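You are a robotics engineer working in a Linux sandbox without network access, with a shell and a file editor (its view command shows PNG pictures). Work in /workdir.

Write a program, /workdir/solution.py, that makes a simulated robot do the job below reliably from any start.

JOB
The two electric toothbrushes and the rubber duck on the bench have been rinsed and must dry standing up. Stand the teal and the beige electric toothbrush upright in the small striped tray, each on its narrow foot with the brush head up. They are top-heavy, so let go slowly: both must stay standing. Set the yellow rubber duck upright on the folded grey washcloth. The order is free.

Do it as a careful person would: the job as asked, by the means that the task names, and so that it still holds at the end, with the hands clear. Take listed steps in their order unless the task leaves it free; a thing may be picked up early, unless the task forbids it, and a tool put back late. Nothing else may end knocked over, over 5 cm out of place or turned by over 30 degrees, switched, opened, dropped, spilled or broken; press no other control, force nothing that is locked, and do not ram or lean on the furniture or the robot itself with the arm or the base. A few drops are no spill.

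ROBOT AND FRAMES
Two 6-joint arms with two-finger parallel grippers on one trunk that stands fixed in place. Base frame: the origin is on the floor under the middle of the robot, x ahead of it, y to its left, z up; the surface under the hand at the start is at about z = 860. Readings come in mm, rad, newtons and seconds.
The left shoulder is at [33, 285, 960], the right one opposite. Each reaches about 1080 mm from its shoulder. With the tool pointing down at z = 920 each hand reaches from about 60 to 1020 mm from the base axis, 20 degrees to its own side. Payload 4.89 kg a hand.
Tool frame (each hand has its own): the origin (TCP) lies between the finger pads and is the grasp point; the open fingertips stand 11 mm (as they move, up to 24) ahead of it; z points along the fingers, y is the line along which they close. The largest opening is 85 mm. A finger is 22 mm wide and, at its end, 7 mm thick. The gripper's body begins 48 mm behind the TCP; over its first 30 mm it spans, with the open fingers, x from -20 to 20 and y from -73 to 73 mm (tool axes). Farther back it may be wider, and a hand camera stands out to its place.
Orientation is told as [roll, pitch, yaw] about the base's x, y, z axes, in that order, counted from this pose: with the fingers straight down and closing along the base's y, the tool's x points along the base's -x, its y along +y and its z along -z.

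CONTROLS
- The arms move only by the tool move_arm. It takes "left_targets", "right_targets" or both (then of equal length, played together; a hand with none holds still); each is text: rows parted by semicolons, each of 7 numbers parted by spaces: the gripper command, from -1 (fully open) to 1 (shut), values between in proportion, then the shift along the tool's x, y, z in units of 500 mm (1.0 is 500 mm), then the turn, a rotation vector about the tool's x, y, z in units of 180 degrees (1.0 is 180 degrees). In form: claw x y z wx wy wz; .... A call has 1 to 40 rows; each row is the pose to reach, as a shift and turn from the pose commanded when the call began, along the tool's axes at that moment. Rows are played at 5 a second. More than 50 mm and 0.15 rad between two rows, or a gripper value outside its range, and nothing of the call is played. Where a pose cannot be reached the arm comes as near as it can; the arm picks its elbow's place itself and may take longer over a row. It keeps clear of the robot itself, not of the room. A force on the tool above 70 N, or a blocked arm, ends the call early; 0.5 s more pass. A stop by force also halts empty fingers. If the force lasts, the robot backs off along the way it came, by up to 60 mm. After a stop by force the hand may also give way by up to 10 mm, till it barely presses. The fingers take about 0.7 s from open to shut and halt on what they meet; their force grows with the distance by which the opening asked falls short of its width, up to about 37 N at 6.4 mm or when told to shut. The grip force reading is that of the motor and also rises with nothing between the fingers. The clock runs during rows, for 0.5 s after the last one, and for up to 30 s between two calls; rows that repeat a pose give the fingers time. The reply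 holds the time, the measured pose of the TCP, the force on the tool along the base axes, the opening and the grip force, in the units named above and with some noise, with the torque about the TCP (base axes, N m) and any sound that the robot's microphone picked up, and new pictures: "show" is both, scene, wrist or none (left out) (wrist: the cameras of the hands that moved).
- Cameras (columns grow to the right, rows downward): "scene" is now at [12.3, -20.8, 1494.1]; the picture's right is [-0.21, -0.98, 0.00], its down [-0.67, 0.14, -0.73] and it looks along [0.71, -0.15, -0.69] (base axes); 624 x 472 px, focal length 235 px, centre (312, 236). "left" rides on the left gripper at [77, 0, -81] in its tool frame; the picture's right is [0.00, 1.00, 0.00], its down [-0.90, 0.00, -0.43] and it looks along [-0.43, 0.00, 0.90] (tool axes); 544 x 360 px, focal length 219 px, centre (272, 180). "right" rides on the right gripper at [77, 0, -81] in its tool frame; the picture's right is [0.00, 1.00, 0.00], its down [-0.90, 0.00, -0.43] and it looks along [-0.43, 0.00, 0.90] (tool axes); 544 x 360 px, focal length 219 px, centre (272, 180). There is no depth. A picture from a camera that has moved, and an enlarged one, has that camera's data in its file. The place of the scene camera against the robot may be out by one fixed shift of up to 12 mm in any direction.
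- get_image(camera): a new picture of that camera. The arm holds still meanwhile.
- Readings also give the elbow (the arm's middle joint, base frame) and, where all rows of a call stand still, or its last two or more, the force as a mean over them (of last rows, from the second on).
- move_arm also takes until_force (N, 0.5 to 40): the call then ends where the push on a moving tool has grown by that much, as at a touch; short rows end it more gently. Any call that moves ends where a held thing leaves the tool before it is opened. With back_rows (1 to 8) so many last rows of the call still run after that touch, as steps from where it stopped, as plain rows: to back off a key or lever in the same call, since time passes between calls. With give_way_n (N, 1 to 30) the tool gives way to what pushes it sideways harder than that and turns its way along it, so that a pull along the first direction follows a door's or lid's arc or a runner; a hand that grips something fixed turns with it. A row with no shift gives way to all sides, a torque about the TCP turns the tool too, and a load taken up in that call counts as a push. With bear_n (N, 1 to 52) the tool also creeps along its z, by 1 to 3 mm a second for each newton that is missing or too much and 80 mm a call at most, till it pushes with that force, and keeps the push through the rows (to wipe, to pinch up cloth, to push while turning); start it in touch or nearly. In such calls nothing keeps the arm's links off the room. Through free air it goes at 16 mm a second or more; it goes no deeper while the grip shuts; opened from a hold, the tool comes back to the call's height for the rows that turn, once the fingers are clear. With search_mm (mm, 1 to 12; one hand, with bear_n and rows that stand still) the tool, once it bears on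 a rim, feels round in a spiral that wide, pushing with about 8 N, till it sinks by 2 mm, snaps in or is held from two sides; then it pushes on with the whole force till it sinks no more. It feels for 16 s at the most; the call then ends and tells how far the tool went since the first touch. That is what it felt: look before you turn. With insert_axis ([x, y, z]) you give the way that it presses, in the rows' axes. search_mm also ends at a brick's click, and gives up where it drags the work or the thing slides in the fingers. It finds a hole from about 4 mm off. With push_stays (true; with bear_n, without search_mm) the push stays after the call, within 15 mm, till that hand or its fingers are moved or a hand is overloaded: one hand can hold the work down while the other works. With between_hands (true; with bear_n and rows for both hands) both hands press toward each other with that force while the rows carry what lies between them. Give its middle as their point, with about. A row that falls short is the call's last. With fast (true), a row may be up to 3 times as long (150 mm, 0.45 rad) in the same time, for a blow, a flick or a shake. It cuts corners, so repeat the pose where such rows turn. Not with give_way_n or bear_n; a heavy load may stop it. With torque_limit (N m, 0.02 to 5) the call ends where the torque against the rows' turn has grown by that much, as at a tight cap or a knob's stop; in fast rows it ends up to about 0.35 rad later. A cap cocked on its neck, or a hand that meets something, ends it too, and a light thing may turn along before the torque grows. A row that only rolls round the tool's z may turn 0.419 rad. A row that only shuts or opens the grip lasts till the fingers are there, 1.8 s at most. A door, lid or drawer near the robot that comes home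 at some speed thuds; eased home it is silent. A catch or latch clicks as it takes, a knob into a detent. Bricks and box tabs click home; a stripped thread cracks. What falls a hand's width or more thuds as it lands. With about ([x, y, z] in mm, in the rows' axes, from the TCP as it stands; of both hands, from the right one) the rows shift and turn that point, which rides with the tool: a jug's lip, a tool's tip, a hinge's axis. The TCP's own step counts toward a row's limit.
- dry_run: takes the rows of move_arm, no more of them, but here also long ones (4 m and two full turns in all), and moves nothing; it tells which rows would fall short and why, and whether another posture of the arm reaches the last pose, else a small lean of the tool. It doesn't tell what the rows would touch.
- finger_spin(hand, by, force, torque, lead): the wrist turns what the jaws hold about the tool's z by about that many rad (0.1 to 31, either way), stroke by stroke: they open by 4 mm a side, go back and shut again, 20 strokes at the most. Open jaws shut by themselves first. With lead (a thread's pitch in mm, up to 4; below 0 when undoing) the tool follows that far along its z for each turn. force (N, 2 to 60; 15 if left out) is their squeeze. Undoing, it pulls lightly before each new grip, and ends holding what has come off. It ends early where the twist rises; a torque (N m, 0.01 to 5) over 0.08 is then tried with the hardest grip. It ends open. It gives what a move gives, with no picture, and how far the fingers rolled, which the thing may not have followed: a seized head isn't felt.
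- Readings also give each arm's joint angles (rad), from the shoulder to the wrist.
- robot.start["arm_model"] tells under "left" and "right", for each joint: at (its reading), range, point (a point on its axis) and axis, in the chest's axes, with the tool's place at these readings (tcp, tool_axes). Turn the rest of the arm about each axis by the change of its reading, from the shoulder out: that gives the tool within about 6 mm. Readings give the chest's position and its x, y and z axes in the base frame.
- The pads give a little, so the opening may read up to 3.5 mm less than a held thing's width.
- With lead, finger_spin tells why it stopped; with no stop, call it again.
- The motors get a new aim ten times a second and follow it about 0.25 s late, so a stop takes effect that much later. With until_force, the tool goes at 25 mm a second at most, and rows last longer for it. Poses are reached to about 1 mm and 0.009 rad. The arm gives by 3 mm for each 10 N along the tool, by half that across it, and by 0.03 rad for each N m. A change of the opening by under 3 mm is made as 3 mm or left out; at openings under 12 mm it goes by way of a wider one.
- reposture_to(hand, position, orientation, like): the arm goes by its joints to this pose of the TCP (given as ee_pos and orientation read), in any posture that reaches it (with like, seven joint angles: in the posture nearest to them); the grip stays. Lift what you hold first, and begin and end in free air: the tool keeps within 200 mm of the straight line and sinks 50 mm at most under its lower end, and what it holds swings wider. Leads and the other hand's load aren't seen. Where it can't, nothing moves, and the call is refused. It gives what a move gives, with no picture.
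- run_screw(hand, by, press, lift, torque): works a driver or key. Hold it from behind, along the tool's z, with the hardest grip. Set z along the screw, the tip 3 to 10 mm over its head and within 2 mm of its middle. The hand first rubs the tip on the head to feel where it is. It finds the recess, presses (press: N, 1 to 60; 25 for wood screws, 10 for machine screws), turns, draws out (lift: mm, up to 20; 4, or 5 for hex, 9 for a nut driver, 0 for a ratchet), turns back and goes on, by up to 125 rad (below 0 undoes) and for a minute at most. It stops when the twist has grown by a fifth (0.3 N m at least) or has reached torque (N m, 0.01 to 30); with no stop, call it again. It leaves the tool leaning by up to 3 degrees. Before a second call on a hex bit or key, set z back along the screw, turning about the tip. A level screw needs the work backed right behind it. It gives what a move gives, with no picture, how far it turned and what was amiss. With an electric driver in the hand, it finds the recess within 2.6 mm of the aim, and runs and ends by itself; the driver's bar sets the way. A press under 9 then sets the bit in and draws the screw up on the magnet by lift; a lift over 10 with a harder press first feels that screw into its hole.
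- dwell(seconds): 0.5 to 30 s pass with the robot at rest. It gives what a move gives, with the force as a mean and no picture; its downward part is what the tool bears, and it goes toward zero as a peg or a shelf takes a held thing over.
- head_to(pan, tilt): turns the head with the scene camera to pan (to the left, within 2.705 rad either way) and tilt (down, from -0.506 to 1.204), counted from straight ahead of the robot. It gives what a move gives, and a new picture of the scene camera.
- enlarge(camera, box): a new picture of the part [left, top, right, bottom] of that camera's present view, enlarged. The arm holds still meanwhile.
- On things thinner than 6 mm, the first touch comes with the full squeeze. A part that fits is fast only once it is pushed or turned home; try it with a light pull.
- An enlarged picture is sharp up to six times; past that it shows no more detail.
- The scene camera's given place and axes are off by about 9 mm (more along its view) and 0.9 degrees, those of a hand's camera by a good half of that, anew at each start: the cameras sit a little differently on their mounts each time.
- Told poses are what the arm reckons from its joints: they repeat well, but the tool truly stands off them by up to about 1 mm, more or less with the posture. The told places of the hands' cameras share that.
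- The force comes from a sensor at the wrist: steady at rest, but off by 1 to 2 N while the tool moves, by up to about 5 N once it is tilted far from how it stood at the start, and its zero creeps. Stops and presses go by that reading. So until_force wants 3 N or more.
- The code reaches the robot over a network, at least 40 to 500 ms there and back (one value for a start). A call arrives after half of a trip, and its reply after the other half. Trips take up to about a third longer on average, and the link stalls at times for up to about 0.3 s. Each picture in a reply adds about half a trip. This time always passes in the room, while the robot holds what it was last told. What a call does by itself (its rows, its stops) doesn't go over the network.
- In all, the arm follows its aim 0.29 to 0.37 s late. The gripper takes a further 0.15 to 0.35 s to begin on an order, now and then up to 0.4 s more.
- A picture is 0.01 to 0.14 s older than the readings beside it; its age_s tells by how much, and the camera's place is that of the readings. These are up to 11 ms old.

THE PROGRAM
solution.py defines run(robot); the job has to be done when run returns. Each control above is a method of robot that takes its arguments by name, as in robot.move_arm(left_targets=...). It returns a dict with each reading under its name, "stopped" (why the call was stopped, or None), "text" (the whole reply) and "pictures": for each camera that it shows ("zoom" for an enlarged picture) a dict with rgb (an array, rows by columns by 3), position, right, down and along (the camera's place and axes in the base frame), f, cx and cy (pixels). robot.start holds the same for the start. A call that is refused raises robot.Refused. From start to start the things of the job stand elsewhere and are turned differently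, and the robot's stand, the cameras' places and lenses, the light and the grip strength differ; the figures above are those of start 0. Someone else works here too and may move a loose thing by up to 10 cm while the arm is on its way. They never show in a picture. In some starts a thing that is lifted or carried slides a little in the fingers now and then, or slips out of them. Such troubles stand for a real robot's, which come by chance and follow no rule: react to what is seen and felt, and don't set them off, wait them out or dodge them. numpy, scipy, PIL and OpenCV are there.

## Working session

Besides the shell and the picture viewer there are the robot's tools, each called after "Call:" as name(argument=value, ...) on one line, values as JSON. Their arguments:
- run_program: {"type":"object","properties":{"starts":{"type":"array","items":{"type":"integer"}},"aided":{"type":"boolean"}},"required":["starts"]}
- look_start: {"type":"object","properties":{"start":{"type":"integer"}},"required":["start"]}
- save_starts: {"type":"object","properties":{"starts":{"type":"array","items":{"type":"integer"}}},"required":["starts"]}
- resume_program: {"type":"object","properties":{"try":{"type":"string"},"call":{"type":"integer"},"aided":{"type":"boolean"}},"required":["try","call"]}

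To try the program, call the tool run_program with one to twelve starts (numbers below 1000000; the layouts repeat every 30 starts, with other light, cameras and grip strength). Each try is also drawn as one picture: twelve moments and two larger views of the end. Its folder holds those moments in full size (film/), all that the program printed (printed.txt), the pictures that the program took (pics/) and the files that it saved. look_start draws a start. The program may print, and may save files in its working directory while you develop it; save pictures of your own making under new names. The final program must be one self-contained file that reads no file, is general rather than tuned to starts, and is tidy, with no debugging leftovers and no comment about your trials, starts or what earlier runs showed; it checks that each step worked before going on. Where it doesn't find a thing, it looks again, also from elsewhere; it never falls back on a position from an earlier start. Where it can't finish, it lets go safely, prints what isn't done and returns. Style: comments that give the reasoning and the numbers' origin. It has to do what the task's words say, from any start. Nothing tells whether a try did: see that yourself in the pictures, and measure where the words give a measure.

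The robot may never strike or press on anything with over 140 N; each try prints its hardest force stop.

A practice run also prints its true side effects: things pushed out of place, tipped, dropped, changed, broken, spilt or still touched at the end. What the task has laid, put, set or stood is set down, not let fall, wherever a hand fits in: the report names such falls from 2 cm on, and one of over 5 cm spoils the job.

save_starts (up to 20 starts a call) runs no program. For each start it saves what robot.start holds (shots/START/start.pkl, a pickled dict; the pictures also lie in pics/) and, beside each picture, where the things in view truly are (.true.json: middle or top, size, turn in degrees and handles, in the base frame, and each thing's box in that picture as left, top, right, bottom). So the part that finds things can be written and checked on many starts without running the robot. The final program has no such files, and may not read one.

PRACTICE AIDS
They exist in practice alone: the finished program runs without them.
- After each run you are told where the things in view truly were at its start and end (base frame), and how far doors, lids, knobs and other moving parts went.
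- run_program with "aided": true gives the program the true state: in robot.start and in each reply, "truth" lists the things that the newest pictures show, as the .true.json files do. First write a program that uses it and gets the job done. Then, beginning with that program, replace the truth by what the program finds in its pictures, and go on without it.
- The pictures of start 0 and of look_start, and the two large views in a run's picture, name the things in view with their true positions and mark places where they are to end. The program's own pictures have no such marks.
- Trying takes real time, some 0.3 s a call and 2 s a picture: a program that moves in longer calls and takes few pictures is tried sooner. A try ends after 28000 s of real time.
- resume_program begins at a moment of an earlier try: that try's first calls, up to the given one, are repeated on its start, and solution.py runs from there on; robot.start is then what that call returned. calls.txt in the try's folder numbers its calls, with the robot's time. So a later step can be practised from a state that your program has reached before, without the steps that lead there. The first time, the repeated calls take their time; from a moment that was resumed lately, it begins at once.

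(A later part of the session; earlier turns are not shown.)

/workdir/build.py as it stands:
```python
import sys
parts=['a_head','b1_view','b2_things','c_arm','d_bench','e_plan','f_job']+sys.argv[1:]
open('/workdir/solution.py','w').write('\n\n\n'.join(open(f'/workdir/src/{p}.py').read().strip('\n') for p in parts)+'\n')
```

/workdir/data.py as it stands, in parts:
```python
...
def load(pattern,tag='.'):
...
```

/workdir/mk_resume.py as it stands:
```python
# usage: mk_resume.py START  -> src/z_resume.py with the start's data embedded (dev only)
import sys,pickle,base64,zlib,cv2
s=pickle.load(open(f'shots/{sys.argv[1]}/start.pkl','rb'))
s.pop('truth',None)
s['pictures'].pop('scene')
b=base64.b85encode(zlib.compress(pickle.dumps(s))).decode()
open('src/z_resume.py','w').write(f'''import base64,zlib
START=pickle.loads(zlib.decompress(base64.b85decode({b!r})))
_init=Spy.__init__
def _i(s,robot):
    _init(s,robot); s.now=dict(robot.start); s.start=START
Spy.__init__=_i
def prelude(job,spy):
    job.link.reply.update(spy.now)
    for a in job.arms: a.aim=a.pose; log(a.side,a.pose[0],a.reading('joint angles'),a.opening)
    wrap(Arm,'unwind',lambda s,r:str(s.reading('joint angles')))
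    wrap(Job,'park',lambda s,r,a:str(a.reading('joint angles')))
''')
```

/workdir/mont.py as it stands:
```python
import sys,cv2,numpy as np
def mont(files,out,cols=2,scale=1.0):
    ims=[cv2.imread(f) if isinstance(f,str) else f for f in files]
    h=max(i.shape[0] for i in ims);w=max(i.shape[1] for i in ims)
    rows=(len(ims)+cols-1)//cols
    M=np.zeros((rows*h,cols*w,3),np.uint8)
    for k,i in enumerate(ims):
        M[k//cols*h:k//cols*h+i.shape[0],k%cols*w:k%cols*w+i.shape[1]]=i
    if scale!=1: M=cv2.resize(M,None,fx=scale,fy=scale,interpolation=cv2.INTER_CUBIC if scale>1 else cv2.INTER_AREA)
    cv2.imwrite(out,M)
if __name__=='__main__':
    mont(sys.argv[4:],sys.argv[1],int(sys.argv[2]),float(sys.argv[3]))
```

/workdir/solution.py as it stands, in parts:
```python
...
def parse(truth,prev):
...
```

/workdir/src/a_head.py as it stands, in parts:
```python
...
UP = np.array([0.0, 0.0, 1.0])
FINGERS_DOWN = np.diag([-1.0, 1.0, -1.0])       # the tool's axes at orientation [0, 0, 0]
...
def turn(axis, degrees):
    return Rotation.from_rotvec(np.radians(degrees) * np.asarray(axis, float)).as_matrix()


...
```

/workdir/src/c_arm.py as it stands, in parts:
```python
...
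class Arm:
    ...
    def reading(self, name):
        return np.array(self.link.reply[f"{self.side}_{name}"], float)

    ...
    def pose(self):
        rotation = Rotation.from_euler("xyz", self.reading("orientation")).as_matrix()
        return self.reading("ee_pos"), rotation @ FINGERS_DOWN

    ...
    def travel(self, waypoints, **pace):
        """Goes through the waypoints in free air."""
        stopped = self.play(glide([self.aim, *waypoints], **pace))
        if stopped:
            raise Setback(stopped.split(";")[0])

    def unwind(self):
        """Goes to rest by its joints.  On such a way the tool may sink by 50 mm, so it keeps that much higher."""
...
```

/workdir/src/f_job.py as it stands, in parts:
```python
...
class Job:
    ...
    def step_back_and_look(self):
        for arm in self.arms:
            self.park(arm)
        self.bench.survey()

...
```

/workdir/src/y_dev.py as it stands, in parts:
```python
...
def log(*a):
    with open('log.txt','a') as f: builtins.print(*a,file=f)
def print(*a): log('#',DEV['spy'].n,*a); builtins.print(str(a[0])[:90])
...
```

Call:
resume_program(try="023_start122", call=113, aided=true)

```text
start 122: the program ran to its end; ended at 378 s after 106 calls; force stops 0; side effects: none; picture: runs/027_start122/film.png
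truly, at the start (base frame, mm): electric toothbrush middle [754.0, -30.0, 877.0], turned 90.0 degrees; trinket tray top [613.0, 122.0, 864.0], turned 92.0 degrees; electric toothbrush middle [711.0, 285.0, 877.0], turned 90.0 degrees; rubber duck middle [582.0, -156.0, 898.0], turned -83.0 degrees; folded washcloth middle [576.0, -439.0, 870.0], turned 20.0 degrees; striped tray middle [613.0, 122.0, 875.0], turned 92.0 degrees; gel brush middle [805.0, -138.0, 865.0], turned 96.0 degrees; press-on nail stand middle [805.0, -300.0, 872.0], turned 90.0 degrees; rechargeable battery middle [805.0, 130.0, 867.0], turned 110.0 degrees; makeup brush middle [795.0, 291.0, 866.0], turned 88.0 degrees; toothbrush head middle [822.0, 285.0, 880.0], turned 90.0 degrees; rechargeable battery middle [850.0, 130.0, 867.0], turned 100.0 degrees; press-on nail stand middle [885.0, -300.0, 872.0], turned 90.0 degrees; gel polish pot middle [895.0, -180.0, 869.0], turned 90.0 degrees; makeup brush middle [845.0, 291.0, 866.0], turned 93.0 degrees; toothbrush head middle [866.0, -30.0, 880.0], turned 90.0 degrees
truly, at the end (base frame, mm): electric toothbrush middle [595.0, 90.0, 939.0], turned 116.0 degrees; trinket tray top [612.0, 126.0, 864.0], turned 94.0 degrees; electric toothbrush middle [630.0, 162.0, 939.0], turned 47.0 degrees; rubber duck middle [574.0, -439.0, 919.0], turned -85.0 degrees; folded washcloth middle [576.0, -439.0, 870.0], turned 20.0 degrees
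truly, parts that move: nails drawer slides from 0 (shut) to 285 (open) mm: 0 at the start, 0 to 0 on the way, 0 at the end; dental drawer slides from 0 (shut) to 285 (open) mm: 0 at the start, 0 to 0 on the way, 0 at the end; toothbrush power key slides from 0 (shut) to 2 (open) mm: -0 at the start, -0 to 0.2 on the way, -0 at the end; sunday lid turns from 0 (shut) to 120 (open) degrees: -0 at the start, -0 to -0 on the way, -0 at the end; saturday lid turns from 0 (shut) to 120 (open) degrees: -0 at the start, -0 to -0 on the way, -0 at the end; friday lid turns from 0 (shut) to 120 (open) degrees: -0 at the start, -0 to -0 on the way, -0 at the end; thursday lid turns from 0 (shut) to 120 (open) degrees: -0 at the start, -0 to -0 on the way, -0 at the end; wednesday lid turns from 0 (shut) to 120 (open) degrees: -0 at the start, -0 to -0 on the way, -0 at the end
Setback: stopped in row 7 (right hand): the held thing left the tool.
```

```bash
cd /workdir && grep -v 'park\|survey\|look_down' runs/027_start122/log.txt | cut -c1-160
```

```text
start duck [ 9 282 -22] 4 | beige [100 -80  4] 167.7 | teal [ 4 2 -0] 2.1 | tray [ 2 -4 0] -2 | cloth [-1 -9 0] 0 ['left', 'right']
left [ 329.9  560.  1150. ] [-0.9 -0.5  0.   1.9  1.4  1.6 -0.9] 85.2
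right [ 329.6 -559.5 1150.6] [-0.9 -0.5  0.   1.9  1.4  1.6 -0.9] 85.2
15 T.triangulate 0.0s beige [ 1 -2 -1] 2.4 z 872 tilt 89
15 J.gauge 0.2s beige [ 1 -0 4] 2.4 z 876
15 P.relay 0.5s 39 left cost 35 lean 0 open 58 s 133 [-20. -80.   0.] 11
25 L.take 0.1s left cost 35 lean 0 open 58 s 133 opening 25.6
30 L.let_go 0.0s [564.9 -43.9 874.7] heading 11
37 J.gauge 0.0s beige [-0 -3 4] 2.1 z 876
44 L.take 0.1s right cost 14 lean 40 open 60 s 72 opening 26.4
   # 45 STOP stopped in row 7 (right hand): the held thing left the tool; the commanded pose is now the
   # 45 heard: click
# 47 Setback: stopped in row 7 (right hand): the held thing left the tool.
54 J.gauge 0.1s beige [1 2 2] 2.5 z 876
61 L.take 0.1s left cost 21 lean 40 open 60 s 72 opening 27.2
63 J.still_there 0.0s tray [1 0 0] 0 True
65 J.still_there 0.1s tray [1 0 0] -0 True
66 L.measure 0.1s beige [-3 2 1] 2.6 -> beige [-0 1 1] 0.3
   # 69 STOP stopped in row 13 (left hand): the force on the tool changed by as much as was asked; the 
71 L.let_go 0.0s [595.   90.6 864.3] heading -40
73 J.confirm 0.0s beige [0 1 0] 0.4
83 T.triangulate 0.0s teal [ 1 0 -1] 0.6 z 876 tilt 88
83 J.gauge 0.2s teal [ 1 0 -0] 0.1 z 876
90 L.take 0.1s left cost 13 lean 40 open 60 s 72 opening 27.2
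92 J.still_there 0.1s tray [1 2 0] -0 True
94 J.still_there 0.1s tray [1 1 0] 0 True
95 L.measure 0.1s teal [ 0 -0 0] 3.0 -> teal [0 0 0] 0.7
   # 98 STOP stopped in row 12 (left hand): the force on the tool changed by as much as was asked; the 
100 L.let_go 0.0s [630.2 162.7 864.4] heading -40
102 J.confirm 0.0s teal [0 1 0] 0.2
END t 377.0 {'beige': (array([595.,  90., 939.]), 0), 'teal': (array([630., 162., 939.]), 0), 'tray': (array([612., 126., 875.]), 0), 'duck': (array([ 574., -43
```

Call:
resume_program(try="023_start122", call=195, aided=true)

```text
start 122: the program ran to its end; ended at 558 s after 117 calls; force stops 0; side effects: none; picture: runs/028_start122/film.png
truly, at the start (base frame, mm): electric toothbrush middle [754.0, -30.0, 877.0], turned 90.0 degrees; trinket tray top [613.0, 122.0, 864.0], turned 92.0 degrees; electric toothbrush middle [711.0, 285.0, 877.0], turned 90.0 degrees; rubber duck middle [582.0, -156.0, 898.0], turned -83.0 degrees; folded washcloth middle [576.0, -439.0, 870.0], turned 20.0 degrees; striped tray middle [613.0, 122.0, 875.0], turned 92.0 degrees; gel brush middle [805.0, -138.0, 865.0], turned 96.0 degrees; press-on nail stand middle [805.0, -300.0, 872.0], turned 90.0 degrees; rechargeable battery middle [805.0, 130.0, 867.0], turned 110.0 degrees; makeup brush middle [795.0, 291.0, 866.0], turned 88.0 degrees; toothbrush head middle [822.0, 285.0, 880.0], turned 90.0 degrees; rechargeable battery middle [850.0, 130.0, 867.0], turned 100.0 degrees; press-on nail stand middle [885.0, -300.0, 872.0], turned 90.0 degrees; gel polish pot middle [895.0, -180.0, 869.0], turned 90.0 degrees; makeup brush middle [845.0, 291.0, 866.0], turned 93.0 degrees; toothbrush head middle [866.0, -30.0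, 880.0], turned 90.0 degrees
truly, at the end (base frame, mm): electric toothbrush middle [593.0, 81.0, 939.0], turned 114.0 degrees; trinket tray top [607.0, 119.0, 864.0], turned 99.0 degrees; electric toothbrush middle [622.0, 156.0, 939.0], turned -155.0 degrees; rubber duck middle [574.0, -439.0, 919.0], turned -85.0 degrees; folded washcloth middle [576.0, -439.0, 870.0], turned 20.0 degrees
truly, parts that move: toothbrush power key slides from 0 (shut) to 2 (open) mm: -0 at the start, -0 to -0 on the way, -0 at the end; nails drawer slides from 0 (shut) to 285 (open) mm: 0 at the start, 0 to 0 on the way, 0 at the end; friday lid turns from 0 (shut) to 120 (open) degrees: -0 at the start, -0 to -0 on the way, -0 at the end; thursday lid turns from 0 (shut) to 120 (open) degrees: -0 at the start, -0 to -0 on the way, -0 at the end; wednesday lid turns from 0 (shut) to 120 (open) degrees: -0 at the start, -0 to -0 on the way, -0 at the end; tuesday lid turns from 0 (shut) to 120 (open) degrees: -0 at the start, -0 to -0 on the way, -0 at the end; monday lid turns from 0 (shut) to 120 (open) degrees: -0 at the start, -0 to -0 on the way, -0 at the end; pills drawer slides from 0 (shut) to 285 (open) mm: 0 at the start, 0 to 0 on the way, 0 at the end
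Setback: stopped in row 4 (left hand): the held thing left the tool.
Setback: stopped in row 3 (left hand): the held thing left the tool.
Setback: stopped in row 3 (left hand): the held thing left the tool.
```

```bash
cd /workdir && grep -v 'park\|survey\|look_down' runs/028_start122/log.txt | cut -c1-160; python3 mk_resume.py 121 && python3 build.py y_dev z_resume;
```

```text
start duck [ 9 282 -22] 4 | beige [100 -78  4] 167.7 | teal [164 36  4] 32.6 | tray [7 3 0] -7 | cloth [-1 -9 0] 0 ['left', 'right']
left [ 317.2  596.8 1018. ] [-1.3 -0.6  0.   2.3  1.7  1.3 -1.4] 85.2
right [ 329.6 -559.5 1150.5] [-0.9 -0.5  0.   1.9  1.4  1.6 -0.9] 85.2
16 T.triangulate 0.0s beige [ 1 -1 -2] 2.4 z 871 tilt 89
16 J.gauge 0.2s beige [0 0 4] 2.4 z 876
16 P.relay 0.6s 38 left cost 35 lean 0 open 58 s 133 [-20. -80.   0.] 11
23 L.take 0.1s left cost 35 lean 0 open 58 s 133 opening 24.8
   # 24 STOP stopped in row 4 (left hand): the held thing left the tool; the commanded pose is now the 
# 26 Setback: stopped in row 4 (left hand): the held thing left the tool.
33 J.gauge 0.1s beige [1 2 2] 2.5 z 876
   # 40 STOP stopped in row 3 (left hand): the held thing left the tool; the commanded pose is now the 
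# 42 Setback: stopped in row 3 (left hand): the held thing left the tool.
49 J.gauge 0.1s beige [1 1 2] 2.5 z 876
   # 56 STOP stopped in row 3 (left hand): the held thing left the tool; the commanded pose is now the 
# 58 Setback: stopped in row 3 (left hand): the held thing left the tool.
65 J.gauge 0.1s beige [1 2 2] 2.5 z 876
65 P.relay 0.7s 39 left cost 35 lean 0 open 58 s 133 [  0. -60.   0.] 11
72 L.take 0.1s left cost 49 lean 35 open 44 s 72 opening 27.2
74 J.still_there 0.1s tray [ 0 -1 0] 0 True
76 J.still_there 0.1s tray [ 0 -1 0] -0 True
77 L.measure 0.1s beige [-2 3 0] 0.0 -> beige [-1 2 1] 1.6
   # 80 STOP stopped in row 12 (left hand): the force on the tool changed by as much as was asked; the 
82 L.let_go 0.0s [593.2  81.4 864.5] heading -40
84 J.confirm 0.0s beige [0 0 1] 0.6
94 T.triangulate 0.0s teal [ 2 0 -0] 0.5 z 873 tilt 90
94 J.gauge 0.2s teal [1 1 4] 2.0 z 876
101 L.take 0.1s left cost 10 lean 40 open 60 s 72 opening 26.4
103 J.still_there 0.0s tray [1 1 0] 0 True
105 J.still_there 0.1s tray [0 1 0] -0 True
106 L.measure 0.1s teal [-3 1 1] 2.1 -> teal [-1 1 1] 1.4
   # 109 STOP stopped in row 12 (left hand): the force on the tool changed by as much as was asked; the 
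111 L.let_go 0.0s [622.3 156.2 864.6] heading -20
113 J.confirm 0.0s teal [-0 0 1] 0.7
END t 557.5 {'beige': (array([593.,  81., 939.]), 0), 'teal': (array([622., 156., 939.]), 0), 'tray': (array([607., 119., 875.]), 0), 'duck': (array([ 574., -43
```

Call:
resume_program(try="023_start121", call=46, aided=true)

```text
start 121: the program ran to its end; ended at 220 s after 85 calls; force stops 0; side effects: none; picture: runs/029_start121/film.png
truly, at the start (base frame, mm): electric toothbrush middle [754.0, -30.0, 877.0], turned 90.0 degrees; trinket tray top [618.0, 140.0, 864.0], turned -72.0 degrees; electric toothbrush middle [711.0, 285.0, 877.0], turned 90.0 degrees; rubber duck middle [551.0, -27.0, 898.0], turned 152.0 degrees; folded washcloth middle [588.0, -289.0, 870.0], turned -108.0 degrees; striped tray middle [618.0, 140.0, 875.0], turned -72.0 degrees; press-on nail stand middle [805.0, -300.0, 872.0], turned 90.0 degrees; gel brush middle [805.0, -138.0, 865.0], turned 96.0 degrees; makeup brush middle [795.0, 291.0, 866.0], turned 88.0 degrees; toothbrush head middle [822.0, 285.0, 880.0], turned 90.0 degrees; rechargeable battery middle [805.0, 130.0, 867.0], turned 110.0 degrees; press-on nail stand middle [885.0, -300.0, 872.0], turned 90.0 degrees; makeup brush middle [845.0, 291.0, 866.0], turned 93.0 degrees; toothbrush middle [805.0, -500.0, 868.0], turned 92.0 degrees; rechargeable battery middle [850.0, 130.0, 867.0], turned 100.0 degrees; gel polish pot middle [895.0, -180.0, 869.0], turned 90.0 degrees
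truly, at the end (base frame, mm): electric toothbrush middle [610.0, 99.0, 939.0], turned 53.0 degrees; trinket tray top [618.0, 139.0, 864.0], turned -73.0 degrees; electric toothbrush middle [627.0, 176.0, 939.0], turned -33.0 degrees; rubber duck middle [586.0, -285.0, 919.0], turned 152.0 degrees; folded washcloth middle [588.0, -289.0, 870.0], turned -108.0 degrees
truly, parts that move: nails drawer slides from 0 (shut) to 285 (open) mm: 0 at the start, 0 to 0 on the way, 0 at the end; dental drawer slides from 0 (shut) to 285 (open) mm: 0 at the start, 0 to 0 on the way, 0 at the end; sunday lid turns from 0 (shut) to 120 (open) degrees: -0 at the start, -0 to -0 on the way, -0 at the end; saturday lid turns from 0 (shut) to 120 (open) degrees: -0 at the start, -0 to -0 on the way, -0 at the end; friday lid turns from 0 (shut) to 120 (open) degrees: -0 at the start, -0 to -0 on the way, -0 at the end; thursday lid turns from 0 (shut) to 120 (open) degrees: -0 at the start, -0 to -0 on the way, -0 at the end; wednesday lid turns from 0 (shut) to 120 (open) degrees: -0 at the start, -0 to -0 on the way, -0 at the end; tuesday lid turns from 0 (shut) to 120 (open) degrees: -0 at the start, -0 to -0 on the way, -0 at the end
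Setback: stopped in row 5 (left hand): the held thing left the tool.
```

```bash
cd /workdir && head -12 runs/029_start121/log.txt | cut -c1-160; grep -c unwind runs/029_start121/log.txt
```

```text
start duck [-35 256 -22] 2 | beige NONE | teal [ 2 -1 -0] 1.5 | tray [-1 -2 0] -0 | cloth [-3 2 0] 1 ['left', 'right']
left [ 329.9  559.7 1149.7] [-0.9 -0.5  0.   1.9  1.4  1.6 -0.9] 85.1
right [691.   30.  968.3] [ 0.4  0.7  0.   1.1  1.8  1.6 -2.7] 51.8
0 J.park 0.0s [-0.9 -0.5  0.   1.9  1.4  1.6 -0.9]
1 J.park 0.0s [-0.9 -0.5  0.   1.9  1.4  1.6 -0.9]
4 B.survey 2.7s duck [-4 -0 -0] -2 | beige [-2 -1 -0] 2.0 | teal [ 2 -1 -0] 1.5 | tray [-1 -2 0] -0 | cloth [-3 2 0] 1
4 J.park 0.0s [-0.9 -0.5  0.   1.9  1.4  1.6 -0.9]
6 J.look_down_on 0.1s duck [-1 1 -0] -0 | beige [ 0 1 -0] 3.2 | teal [ 2 -1 -0] 1.5 | tray [-1 -2 0] -0 | cloth [-3 2 0] 1 missing []
6 J.park 0.0s [-0.9 -0.5  0.   1.9  1.4  1.6 -0.9]
7 J.park 0.0s [-0.9 -0.5  0.   1.9  1.4  1.6 -0.9]
10 B.survey 0.2s duck [-1 1 -0] -0 | beige [ 0 1 -0] 3.2 | teal [ 2 -1 -0] 1.5 | tray [-1 -2 0] -0 | cloth [-3 2 0] 1
10 J.park 0.0s [-0.9 -0.5  0.   1.9  1.4  1.6 -0.9]
0
```

```bash
cd /workdir && python3 - <<'E'
import pickle,glob
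from t_find import *
for e in load('runs/028_start122'):
    if e['n']<74 and ('take' in e['tag'] or 'gauge' in e['tag']): print(e['n'],e['tag'],e['file'],e['state']['left_ee_pos'],e['state']['left_opening'],e['state']['left_orientation'])
E
sed -n '230,255p' runs/028_start122/calls.txt | tr '\n' ';'
```

```text
13 beige:inspect/gauge/close_up/close_view runs/028_start122/pics/247_zoom.png [658.6, 157.0, 1148.2] 85.2 [0.002, 0.003, 0.002]
15 beige:inspect/gauge runs/028_start122/pics/249_left.png [630.9, 294.2, 1149.2] 85.2 [0.0, 0.002, 0.002]
16 beige:inspect/gauge/close_up/close_view runs/028_start122/pics/250_zoom.png [630.9, 294.2, 1149.2] 85.2 [0.0, 0.002, 0.002]
18 beige:take runs/028_start122/pics/252_left.png [714.0, 61.6, 958.4] 58.4 [0.009, -0.023, 0.198]
21 beige:take runs/028_start122/pics/255_left.png [711.7, 58.4, 889.0] 58.4 [-0.002, -0.021, 0.197]
33 beige:inspect/gauge/close_up/close_view runs/028_start122/pics/268_zoom.png [651.1, 115.6, 1149.8] 84.8 [0.005, 0.002, 0.0]
35 beige:take runs/028_start122/pics/270_left.png [657.0, 11.2, 955.8] 60.0 [-0.002, 0.67, 0.15]
38 beige:take runs/028_start122/pics/273_left.png [655.8, 10.0, 885.8] 60.0 [-0.001, 0.672, 0.141]
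49 beige:inspect/gauge/close_up/close_view runs/028_start122/pics/285_zoom.png [649.4, 116.5, 1149.6] 85.2 [0.003, 0.005, 0.003]
51 beige:take runs/028_start122/pics/287_left.png [655.2, 13.1, 957.4] 60.4 [-0.004, 0.583, 0.173]
54 beige:take runs/028_start122/pics/290_left.png [653.6, 11.8, 886.5] 60.4 [-0.005, 0.583, 0.171]
65 beige:inspect/gauge/close_up/close_view runs/028_start122/pics/302_zoom.png [646.2, 124.5, 1150.2] 85.2 [-0.002, 0.0, 0.002]
67 beige:take runs/028_start122/pics/304_left.png [652.4, 18.9, 955.5] 44.4 [0.005, 0.59, 0.188]
70 beige:take runs/028_start122/pics/307_left.png [651.5, 17.4, 886.1] 44.4 [0.005, 0.59, 0.188]
230 420.6 s get_image;231 421.9 s move_arm;232 424.5 s move_arm;233 424.7 s get_image;234 427.0 s move_arm;235 428.4 s move_arm;236 431.3 s move_arm;237 433.1 s move_arm;238 436.9 s move_arm;239 438.1 s head_to;240 438.3 s enlarge;241 438.6 s enlarge;242 442.8 s move_arm;243 442.9 s get_image;244 443.2 s enlarge;245 445.6 s move_arm;246 445.8 s get_image;247 447.1 s move_arm;248 449.7 s move_arm;249 449.9 s get_image;250 452.6 s move_arm;251 454.1 s move_arm;252 457.2 s move_arm;253 459.0 s move_arm;254 462.8 s move_arm;255 464.0 s head_to;
```

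```bash
cd /workdir && P=runs/028_start122/pics; python3 mont.py v/a.png 4 0.75 $P/247_zoom.png $P/255_left.png $P/268_zoom.png $P/273_left.png $P/285_zoom.png $P/290_left.png $P/302_zoom.png $P/307_left.png
```

```text
(no output)
```

View /workdir/v/a.png

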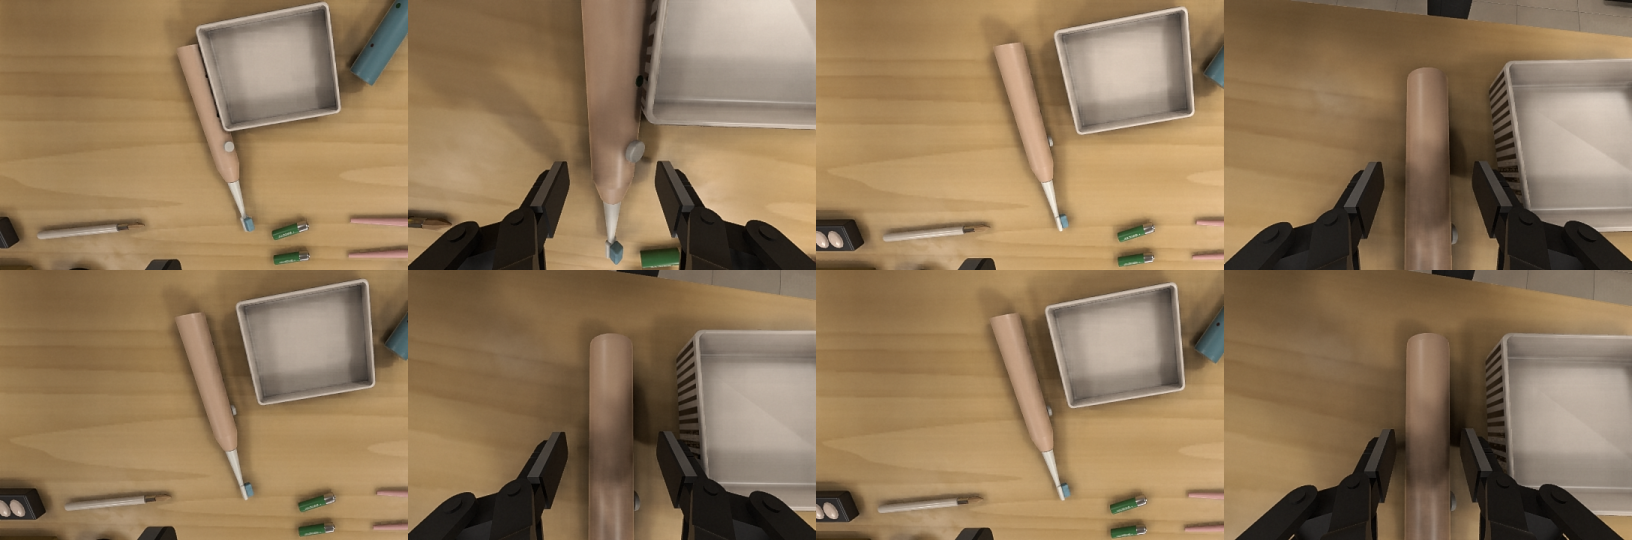

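```bash
cd /workdir
cat > src/z_unwind.py <<'E'
_p=prelude
def prelude(job,spy):
    job.step_back_and_look()
    for arm,sg in zip(job.arms,(1,-1)):
        p=np.array([620,arm.outward*200,1000.])
        arm.travel([(p+100*UP,FINGERS_DOWN),(p,turn(UP,sg*80)@FINGERS_DOWN),(p,turn(UP,sg*150)@turn([0,1,0],30)@FINGERS_DOWN)])
        log('wound',arm.reading('joint angles'),spy.state['time']); arm.unwind(); log('unwound',arm.pose[0],arm.reading('joint angles'),spy.state['time'])
    _p(job,spy)
E
python3 build.py y_dev z_drop z_unwind
```

```text
(no output)
```

Call:
run_program(starts=[31,33,35,47,49,52], aided=true)

```text
start 31: the program ran to its end; ended at 476 s after 246 calls; force stops 0; side effects: bench brush was pushed out of place; aa was pushed out of place; picture: runs/030_start31/film.png
truly, at the start (base frame, mm): electric toothbrush middle [754.0, -30.0, 877.0], turned 90.0 degrees; trinket tray top [618.0, 140.0, 864.0], turned -72.0 degrees; electric toothbrush middle [711.0, 285.0, 877.0], turned 90.0 degrees; rubber duck middle [551.0, -27.0, 898.0], turned 152.0 degrees; folded washcloth middle [588.0, -289.0, 870.0], turned -108.0 degrees; press-on nail stand middle [805.0, -300.0, 872.0], turned 90.0 degrees; striped tray middle [618.0, 140.0, 875.0], turned -72.0 degrees; gel brush middle [805.0, -137.0, 865.0], turned 96.0 degrees; toothbrush middle [805.0, -500.0, 868.0], turned 92.0 degrees; press-on nail stand middle [885.0, -300.0, 872.0], turned 90.0 degrees; gel polish pot middle [895.0, -180.0, 869.0], turned 90.0 degrees; comb middle [860.0, -500.0, 862.0], turned 92.0 degrees; makeup brush middle [795.0, 292.0, 866.0], turned 88.0 degrees; toothbrush head middle [822.0, 285.0, 880.0], turned 90.0 degrees; rechargeable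 battery middle [805.0, 131.0, 867.0], turned 110.0 degrees; emery board middle [910.0, -500.0, 862.0], turned 92.0 degrees
truly, at the end (base frame, mm): electric toothbrush middle [605.0, 87.0, 939.0], turned 64.0 degrees; trinket tray top [615.0, 125.0, 864.0], turned -76.0 degrees; electric toothbrush middle [627.0, 162.0, 939.0], turned -13.0 degrees; rubber duck middle [585.0, -288.0, 919.0], turned 172.0 degrees; folded washcloth middle [588.0, -289.0, 870.0], turned -108.0 degrees
truly, parts that move: nails drawer slides from 0 (shut) to 285 (open) mm: 0 at the start, 0 to 0 on the way, 0 at the end; dental drawer slides from 0 (shut) to 285 (open) mm: 0 at the start, 0 to 0 on the way, 0 at the end; toothbrush power key slides from 0 (shut) to 2 (open) mm: 0.2 at the start, -0 to 0.2 on the way, -0 at the end; nail lamp key slides from 0 (shut) to 2 (open) mm: -0 at the start, -0 to -0 on the way, -0 at the end; sunday lid turns from 0 (shut) to 120 (open) degrees: -0 at the start, -0 to -0 on the way, -0 at the end; saturday lid turns from 0 (shut) to 120 (open) degrees: -0 at the start, -0 to -0 on the way, -0 at the end; friday lid turns from 0 (shut) to 120 (open) degrees: -0 at the start, -0 to -0 on the way, -0 at the end; thursday lid turns from 0 (shut) to 120 (open) degrees: -0 at the start, -0 to -0 on the way, -0 at the end
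Setback: stopped in row 6 (right hand): the held thing left the tool.
Setback: staged drop duck.
Setback: stopped in row 3 (right hand): the held thing left the tool.
Setback: stopped in row 12 (right hand): the held thing left the tool.
Setback: staged drop beige.
Setback: stopped in row 12 (left hand): the held thing left the tool.
Setback: staged drop teal.

start 33: the program ran to its end; ended at 381 s after 181 calls; force stops 0; side effects: none; picture: runs/030_start33/film.png
truly, at the start (base frame, mm): electric toothbrush middle [704.0, -30.0, 877.0], turned 90.0 degrees; trinket tray top [554.0, 97.0, 864.0], turned 24.0 degrees; electric toothbrush middle [661.0, 285.0, 877.0], turned 90.0 degrees; rubber duck middle [641.0, -181.0, 898.0], turned 84.0 degrees; folded washcloth middle [567.0, -310.0, 870.0], turned -99.0 degrees; striped tray middle [554.0, 97.0, 875.0], turned 24.0 degrees; press-on nail stand middle [755.0, -300.0, 872.0], turned 90.0 degrees; makeup brush middle [745.0, 292.0, 866.0], turned 88.0 degrees; toothbrush middle [755.0, -500.0, 868.0], turned 92.0 degrees; press-on nail stand middle [835.0, -300.0, 872.0], turned 90.0 degrees; toothbrush head middle [772.0, 285.0, 880.0], turned 90.0 degrees; gel brush middle [755.0, -137.0, 865.0], turned 96.0 degrees; rechargeable battery middle [755.0, 131.0, 867.0], turned 110.0 degrees; comb middle [810.0, -500.0, 862.0], turned 92.0 degrees; makeup brush middle [795.0, 292.0, 866.0], turned 93.0 degrees; gel polish pot middle [845.0, -180.0, 869.0], turned 90.0 degrees
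truly, at the end (base frame, mm): electric toothbrush middle [532.0, 65.0, 939.0], turned -85.0 degrees; trinket tray top [553.0, 98.0, 864.0], turned 24.0 degrees; electric toothbrush middle [576.0, 130.0, 939.0], turned -16.0 degrees; rubber duck middle [564.0, -306.0, 919.0], turned 115.0 degrees; folded washcloth middle [567.0, -310.0, 870.0], turned -99.0 degrees
truly, parts that move: nails drawer slides from 0 (shut) to 285 (open) mm: 0 at the start, 0 to 0 on the way, 0 at the end; nail lamp key slides from 0 (shut) to 2 (open) mm: -0 at the start, -0 to -0 on the way, -0 at the end; toothbrush power key slides from 0 (shut) to 2 (open) mm: 0.1 at the start, -0 to 0.1 on the way, -0 at the end; dental drawer slides from 0 (shut) to 285 (open) mm: 0 at the start, 0 to 0 on the way, 0 at the end; sunday lid turns from 0 (shut) to 120 (open) degrees: -0 at the start, -0 to -0 on the way, -0 at the end; saturday lid turns from 0 (shut) to 120 (open) degrees: -0 at the start, -0 to -0 on the way, -0 at the end; friday lid turns from 0 (shut) to 120 (open) degrees: -0 at the start, -0 to -0 on the way, -0 at the end; thursday lid turns from 0 (shut) to 120 (open) degrees: -0 at the start, -0 to -0 on the way, -0 at the end
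Setback: staged drop duck.
Setback: staged drop beige.
Setback: staged drop teal.

start 35: the program ran to its end; ended at 436 s after 274 calls; force stops 0; side effects: none; picture: runs/030_start35/film.png
truly, at the start (base frame, mm): electric toothbrush middle [754.0, -30.0, 877.0], turned 90.0 degrees; trinket tray top [585.0, 87.0, 864.0], turned 166.0 degrees; electric toothbrush middle [711.0, 285.0, 877.0], turned 90.0 degrees; rubber duck middle [557.0, -127.0, 898.0], turned 162.0 degrees; folded washcloth middle [558.0, -398.0, 870.0], turned -141.0 degrees; striped tray middle [585.0, 87.0, 875.0], turned 166.0 degrees; press-on nail stand middle [805.0, -300.0, 872.0], turned 90.0 degrees; rechargeable battery middle [805.0, 130.0, 867.0], turned 110.0 degrees; gel brush middle [805.0, -138.0, 865.0], turned 96.0 degrees; makeup brush middle [795.0, 291.0, 866.0], turned 88.0 degrees; toothbrush head middle [822.0, 285.0, 880.0], turned 90.0 degrees; rechargeable battery middle [850.0, 130.0, 867.0], turned 100.0 degrees
truly, at the end (base frame, mm): electric toothbrush middle [613.0, 60.0, 939.0], turned 75.0 degrees; trinket tray top [585.0, 87.0, 864.0], turned 166.0 degrees; electric toothbrush middle [554.0, 114.0, 939.0], turned 62.0 degrees; rubber duck middle [557.0, -394.0, 919.0], turned 147.0 degrees; folded washcloth middle [558.0, -398.0, 870.0], turned -142.0 degrees
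truly, parts that move: nails drawer slides from 0 (shut) to 285 (open) mm: 0 at the start, 0 to 0 on the way, 0 at the end; dental drawer slides from 0 (shut) to 285 (open) mm: 0 at the start, 0 to 0 on the way, 0 at the end; nail lamp key slides from 0 (shut) to 2 (open) mm: -0 at the start, -0 to -0 on the way, -0 at the end; brush washer switch turns from -8 (shut) to 8 (open) degrees: -8 at the start, -8 to -8 on the way, -8 at the end; toothbrush power key slides from 0 (shut) to 2 (open) mm: 0.1 at the start, -0 to 0.1 on the way, -0 at the end; sunday lid turns from 0 (shut) to 120 (open) degrees: -0 at the start, -0 to -0 on the way, -0 at the end; saturday lid turns from 0 (shut) to 120 (open) degrees: -0 at the start, -0 to -0 on the way, -0 at the end; friday lid turns from 0 (shut) to 120 (open) degrees: -0 at the start, -0 to -0 on the way, -0 at the end
Setback: the rubber duck is not where it was.
Setback: stopped in row 3 (right hand): the held thing left the tool.
Setback: stopped in row 5 (right hand): the held thing left the tool.
Setback: staged drop duck.
Setback: staged drop beige.
Setback: stopped in row 7 (left hand): the held thing left the tool.
Setback: staged drop teal.

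start 47: the program ran to its end; ended at 291 s after 181 calls; force stops 0; side effects: none; picture: runs/030_start47/film.png
truly, at the start (base frame, mm): electric toothbrush middle [704.0, -30.0, 877.0], turned 90.0 degrees; trinket tray top [550.0, 34.0, 864.0], turned 177.0 degrees; electric toothbrush middle [661.0, 285.0, 877.0], turned 90.0 degrees; rubber duck middle [494.0, -190.0, 898.0], turned 2.0 degrees; folded washcloth middle [552.0, -441.0, 870.0], turned -78.0 degrees; press-on nail stand middle [755.0, -300.0, 872.0], turned 90.0 degrees; striped tray middle [550.0, 34.0, 875.0], turned 177.0 degrees; toothbrush middle [755.0, -500.0, 868.0], turned 92.0 degrees; press-on nail stand middle [835.0, -300.0, 872.0], turned 90.0 degrees; rechargeable battery middle [755.0, 131.0, 867.0], turned 110.0 degrees; makeup brush middle [745.0, 292.0, 866.0], turned 88.0 degrees; toothbrush head middle [772.0, 285.0, 880.0], turned 90.0 degrees; gel brush middle [755.0, -137.0, 865.0], turned 96.0 degrees; comb middle [810.0, -500.0, 862.0], turned 92.0 degrees; rechargeable battery middle [800.0, 131.0, 867.0], turned 100.0 degrees; gel polish pot middle [845.0, -180.0, 869.0], turned 90.0 degrees
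truly, at the end (base frame, mm): electric toothbrush middle [582.0, 12.0, 939.0], turned 134.0 degrees; trinket tray top [547.0, 35.0, 864.0], turned 178.0 degrees; electric toothbrush middle [515.0, 54.0, 939.0], turned 40.0 degrees; rubber duck middle [546.0, -438.0, 919.0], turned 0.0 degrees; folded washcloth middle [552.0, -441.0, 870.0], turned -78.0 degrees
truly, parts that move: nails drawer slides from 0 (shut) to 285 (open) mm: 0 at the start, 0 to 0 on the way, 0 at the end; dental drawer slides from 0 (shut) to 285 (open) mm: 0 at the start, 0 to 0 on the way, 0 at the end; nail lamp key slides from 0 (shut) to 2 (open) mm: -0 at the start, -0 to -0 on the way, -0 at the end; brush washer switch turns from -8 (shut) to 8 (open) degrees: -8 at the start, -8 to -8 on the way, -8 at the end; toothbrush power key slides from 0 (shut) to 2 (open) mm: -0 at the start, -0 to 0.2 on the way, -0 at the end; sunday lid turns from 0 (shut) to 120 (open) degrees: -0 at the start, -0 to -0 on the way, -0 at the end; saturday lid turns from 0 (shut) to 120 (open) degrees: -0 at the start, -0 to -0 on the way, -0 at the end; friday lid turns from 0 (shut) to 120 (open) degrees: -0 at the start, -0 to -0 on the way, -0 at the end
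Setback: staged drop duck.
Setback: staged drop beige.
Setback: stopped in row 3 (left hand): the held thing left the tool.
Setback: staged drop teal.

start 49: the program ran to its end; ended at 332 s after 160 calls; force stops 0; side effects: none; picture: runs/030_start49/film.png
truly, at the start (base frame, mm): electric toothbrush middle [754.0, -30.0, 877.0], turned 90.0 degrees; trinket tray top [567.0, 130.0, 864.0], turned 100.0 degrees; electric toothbrush middle [711.0, 285.0, 877.0], turned 90.0 degrees; rubber duck middle [616.0, -69.0, 898.0], turned -67.0 degrees; folded washcloth middle [589.0, -325.0, 870.0], turned 62.0 degrees; striped tray middle [567.0, 130.0, 875.0], turned 100.0 degrees; press-on nail stand middle [805.0, -300.0, 872.0], turned 90.0 degrees; gel brush middle [805.0, -138.0, 865.0], turned 96.0 degrees; rechargeable battery middle [805.0, 130.0, 867.0], turned 110.0 degrees; press-on nail stand middle [885.0, -300.0, 872.0], turned 90.0 degrees; gel polish pot middle [895.0, -180.0, 869.0], turned 90.0 degrees; makeup brush middle [795.0, 291.0, 866.0], turned 88.0 degrees; toothbrush head middle [822.0, 285.0, 880.0], turned 90.0 degrees; toothbrush middle [805.0, -500.0, 868.0], turned 92.0 degrees; rechargeable battery middle [850.0, 130.0, 867.0], turned 100.0 degrees; toothbrush head middle [866.0, -30.0, 880.0], turned 90.0 degrees
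truly, at the end (base frame, mm): electric toothbrush middle [560.0, 98.0, 939.0], turned 30.0 degrees; trinket tray top [567.0, 130.0, 864.0], turned 100.0 degrees; electric toothbrush middle [581.0, 166.0, 939.0], turned -9.0 degrees; rubber duck middle [592.0, -326.0, 919.0], turned -67.0 degrees; folded washcloth middle [589.0, -325.0, 870.0], turned 61.0 degrees
truly, parts that move: sunday lid turns from 0 (shut) to 120 (open) degrees: -0 at the start, -0 to -0 on the way, -0 at the end; nails drawer slides from 0 (shut) to 285 (open) mm: 0 at the start, 0 to 0 on the way, 0 at the end; dental drawer slides from 0 (shut) to 285 (open) mm: 0 at the start, 0 to 0 on the way, 0 at the end; nail lamp key slides from 0 (shut) to 2 (open) mm: -0 at the start, -0 to -0 on the way, -0 at the end; uv start key slides from 0 (shut) to 2 (open) mm: -0 at the start, -0 to -0 on the way, -0 at the end; uv sanitizer lid turns from 0 (shut) to 105 (open) degrees: -0 at the start, -0 to -0 on the way, -0 at the end; brush washer switch turns from -8 (shut) to 8 (open) degrees: -8 at the start, -8 to -8 on the way, -8 at the end; saturday lid turns from 0 (shut) to 120 (open) degrees: -0 at the start, -0 to -0 on the way, -0 at the end
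Setback: staged drop duck.
Setback: staged drop beige.
Setback: staged drop teal.

start 52: the program ran to its end; ended at 319 s after 178 calls; force stops 0; side effects: none; picture: runs/030_start52/film.png
truly, at the start (base frame, mm): electric toothbrush middle [804.0, -30.0, 877.0], turned 90.0 degrees; trinket tray top [680.0, 144.0, 864.0], turned -34.0 degrees; electric toothbrush middle [761.0, 285.0, 877.0], turned 90.0 degrees; rubber duck middle [645.0, -71.0, 898.0], turned -105.0 degrees; folded washcloth middle [725.0, -286.0, 870.0], turned -95.0 degrees; makeup brush middle [845.0, 291.0, 866.0], turned 88.0 degrees; toothbrush head middle [872.0, 285.0, 880.0], turned 90.0 degrees; striped tray middle [680.0, 144.0, 875.0], turned -34.0 degrees; makeup brush middle [895.0, 291.0, 866.0], turned 93.0 degrees; fizzy tablet middle [895.0, 420.0, 863.0], turned 90.0 degrees; sunday lid middle [849.0, 547.0, 888.0], turned to -0.0 degrees (shut 0.0, open 120.0); fizzy tablet middle [895.0, 460.0, 863.0], turned 90.0 degrees; saturday lid middle [849.0, 585.0, 888.0], turned to -0.0 degrees (shut 0.0, open 120.0); fizzy tablet middle [935.0, 420.0, 863.0], turned 90.0 degrees; fizzy tablet middle [935.0, 460.0, 863.0], turned 90.0 degrees; rechargeable battery middle [855.0, 130.0, 867.0], turned 110.0 degrees
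truly, at the end (base frame, mm): electric toothbrush middle [696.0, 110.0, 939.0], turned -115.0 degrees; trinket tray top [680.0, 145.0, 864.0], turned -34.0 degrees; electric toothbrush middle [667.0, 193.0, 939.0], turned 50.0 degrees; rubber duck middle [720.0, -291.0, 919.0], turned -107.0 degrees; folded washcloth middle [725.0, -286.0, 870.0], turned -95.0 degrees
truly, parts that move: sunday lid turns from 0 (shut) to 120 (open) degrees: -0 at the start, -0 to -0 on the way, -0 at the end; saturday lid turns from 0 (shut) to 120 (open) degrees: -0 at the start, -0 to -0 on the way, -0 at the end; nails drawer slides from 0 (shut) to 285 (open) mm: 0 at the start, 0 to 0 on the way, 0 at the end; nail lamp key slides from 0 (shut) to 2 (open) mm: -0 at the start, -0 to -0 on the way, -0 at the end; uv start key slides from 0 (shut) to 2 (open) mm: -0 at the start, -0 to -0 on the way, -0 at the end; uv sanitizer lid turns from 0 (shut) to 105 (open) degrees: -0 at the start, -0 to -0 on the way, -0 at the end; dental drawer slides from 0 (shut) to 285 (open) mm: 0 at the start, 0 to 0 on the way, 0 at the end; toothbrush power key slides from 0 (shut) to 2 (open) mm: -0 at the start, -0 to 0.2 on the way, -0 at the end
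Setback: staged drop duck.
Setback: staged drop beige.
Setback: staged drop teal.
```

```bash
cd /workdir && grep -v 'survey\|look_down' runs/030_start31/log.txt | cut -c1-130 | sed -n '2,5p;28,200p'
```

```text
wound [0.1 0.1 0.  2.  2.6 1.3 2.7] 24.5
unwound [ 329.9  560.5 1150.6] [-0.9 -0.5  0.   1.9  1.4  1.6 -0.9] 33.6
wound [0.1 0.1 0.  2.  2.6 1.3 2.7] 45.3
unwound [ 330.1 -560.  1150.1] [-0.9 -0.5  0.   1.9  1.4  1.6 -0.9] 54.4
107 L.let_go 0.0s [629.6 -48.9 874.8] heading -1
114 J.gauge 0.0s beige [-3 -1 -0] 0.6 z 876
121 L.take 0.1s right cost 25 lean 30 open 60 s 72 opening 27.1
   # 122 STOP stopped in row 12 (right hand): the held thing left the tool; the commanded pose is now th
   # 122 heard: thud, click, click
# 124 Setback: stopped in row 12 (right hand): the held thing left the tool.
131 J.gauge 0.0s beige [ 1 -1 -0] 0.1 z 876
138 L.take 0.1s left cost 20 lean 35 open 60 s 72 opening 27.1
   # 140 heard: thud, click
DROP beige (2, 0.616119969995734) (array([736.,  18., 874.]), array([ 0.9, -0.5, -0. ]), 91, True)
# 142 Setback: staged drop beige.
152 T.triangulate 0.0s teal [2 0 3] 0.1 z 880 tilt 89
152 J.gauge 0.2s teal [ 1 -1 -0] 0.1 z 876
159 L.take 0.1s left cost 13 lean 40 open 60 s 72 opening 27.1
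   # 160 STOP stopped in row 12 (left hand): the held thing left the tool; the commanded pose is now the
   # 160 heard: thud
# 162 Setback: stopped in row 12 (left hand): the held thing left the tool.
172 T.triangulate 0.0s teal [ 2 -1 2] 1.3 z 876 tilt 90
172 J.gauge 0.2s teal [ 2 -1 2] 2.6 z 876
179 L.take 0.1s left cost 14 lean 40 open 60 s 72 opening 27.1
   # 181 heard: thud
DROP teal (2, 0.5982230375813413) (array([721., 198., 874.]), array([ 1. , -0.2, -0. ]), 91, True)
# 183 Setback: staged drop teal.
193 T.triangulate 0.0s teal [ 3 -1 1] 1.2 z 875 tilt 90
193 J.gauge 0.2s teal [ 2 -1 2] 2.6 z 876
200 L.take 0.1s left cost 19 lean 35 open 60 s 72 opening 27.1
202 J.still_there 0.0s tray [ 1 -2 0] -0 True
204 J.still_there 0.1s tray [ 1 -1 0] 0 True
205 L.measure 0.1s teal [-94 -36 110] 90.6 -> teal [-91 -38 110] 88.4
   # 208 STOP stopped in row 12 (left hand): the force on the tool changed by as much as was asked; the 
210 L.let_go 0.0s [627.4 161.7 864.4] heading -40
212 J.confirm 0.0s teal [-94 -36 66] 90.7
222 T.triangulate 0.0s beige [ 2 -2 2] 1.2 z 876 tilt 90
222 J.gauge 0.2s beige [ 2 -1 2] 2.5 z 876
230 L.take 0.1s right cost 26 lean 30 open 60 s 72 opening 27.1
232 J.still_there 1.2s tray [ 0 -2 0] -1 True
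234 J.still_there 0.0s tray [-1 -1 0] -1 True
235 L.measure 0.1s beige [-133  67 109] 91.2 -> beige [-130  69 110] 90.4
   # 238 STOP stopped in row 12 (right hand): the force on the tool changed by as much as was asked; the
240 L.let_go 0.0s [602.8  85.8 864.2] heading 40
242 J.confirm 0.0s beige [-133  68  65] 90.9
END t 474.4 {'beige': (array([605.,  87., 939.]), 0), 'teal': (array([627., 162., 939.]), 0), 'tray': (array([615., 125., 875.]), 
```

```bash
cd /workdir && grep  'relay\|take\|Setback\|DROP\|NONE' runs/030_start35/log.txt | cut -c1-130; python3 build.py; python3 - <<'E'
import ast,re
src=open('solution.py').read(); t=ast.parse(src)
names=set()
for n in ast.walk(t):
    if isinstance(n,(ast.FunctionDef,ast.ClassDef)): names.add(n.name)
    if isinstance(n,ast.Name) and isinstance(n.ctx,ast.Store): names.add(n.id)
    if isinstance(n,ast.Attribute) and isinstance(n.ctx,ast.Store): names.add(n.attr)
    if isinstance(n,ast.alias): names.add(n.asname or n.name)
    if isinstance(n,ast.arg): names.add(n.arg)
print([n for n in names if len(re.findall(r'\b'+n+r'\b',src))<2])
E
```

```text
start duck [-0 0 -0] -1 | beige NONE | teal [ 3 3 -0] 2.0 | tray [-2 0 0] 0 | cloth [1 2 0] -0 ['left', 'right']
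# 24 Setback: the rubber duck is not where it was.
# 40 Setback: stopped in row 3 (right hand): the held thing left the tool.
54 L.take 0.1s right cost 12 lean 90 open 85.0 s 25 opening 68.0
# 57 Setback: stopped in row 5 (right hand): the held thing left the tool.
71 L.take 0.1s right cost 12 lean 90 open 85.0 s 25 opening 67.7
DROP duck (2, 0.15861286120916587) (array([ 597., -261.,  898.]), 147.0, 0)
# 75 Setback: staged drop duck.
85 P.relay 1.1s 55 right cost 24 lean 0 open 44 s 72 [-60. -40.   0.] 1
92 L.take 0.1s right cost 24 lean 0 open 44 s 72 opening 27.2
114 L.take 0.1s right cost 20 lean 35 open 60 s 72 opening 27.2
DROP beige (1, 0.6709625833498796) (array([725.,   3., 877.]), array([1. , 0.3, 0. ]), 88, True)
# 118 Setback: staged drop beige.
125 P.relay 0.3s 32 left cost 16 lean 0 open 60 s 72 [0. 0. 0.] 30
132 L.take 0.1s left cost 16 lean 0 open 60 s 72 opening 27.2
151 L.take 0.1s left cost 21 lean 35 open 60 s 72 opening 27.2
# 154 Setback: stopped in row 7 (left hand): the held thing left the tool.
171 L.take 0.1s left cost 13 lean 40 open 60 s 72 opening 27.2
DROP teal (2, 0.5076215466928491) (array([583., 170., 960.]), array([0.1, 0.2, 1. ]), 13, True)
# 177 Setback: staged drop teal.
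190 L.take 0.1s left cost 11 lean 40 open 60 s 72 opening 26.8
216 L.take 0.1s right cost 12 lean 90 open 85.0 s 25 opening 67.7
232 P.relay 0.6s 32 right cost 16 lean -0 open 60 s 72 [-60.   0.   0.] 26
239 L.take 0.1s right cost 16 lean -0 open 60 s 72 opening 27.2
258 L.take 0.1s right cost 25 lean 30 open 60 s 72 opening 26.4
[]
```

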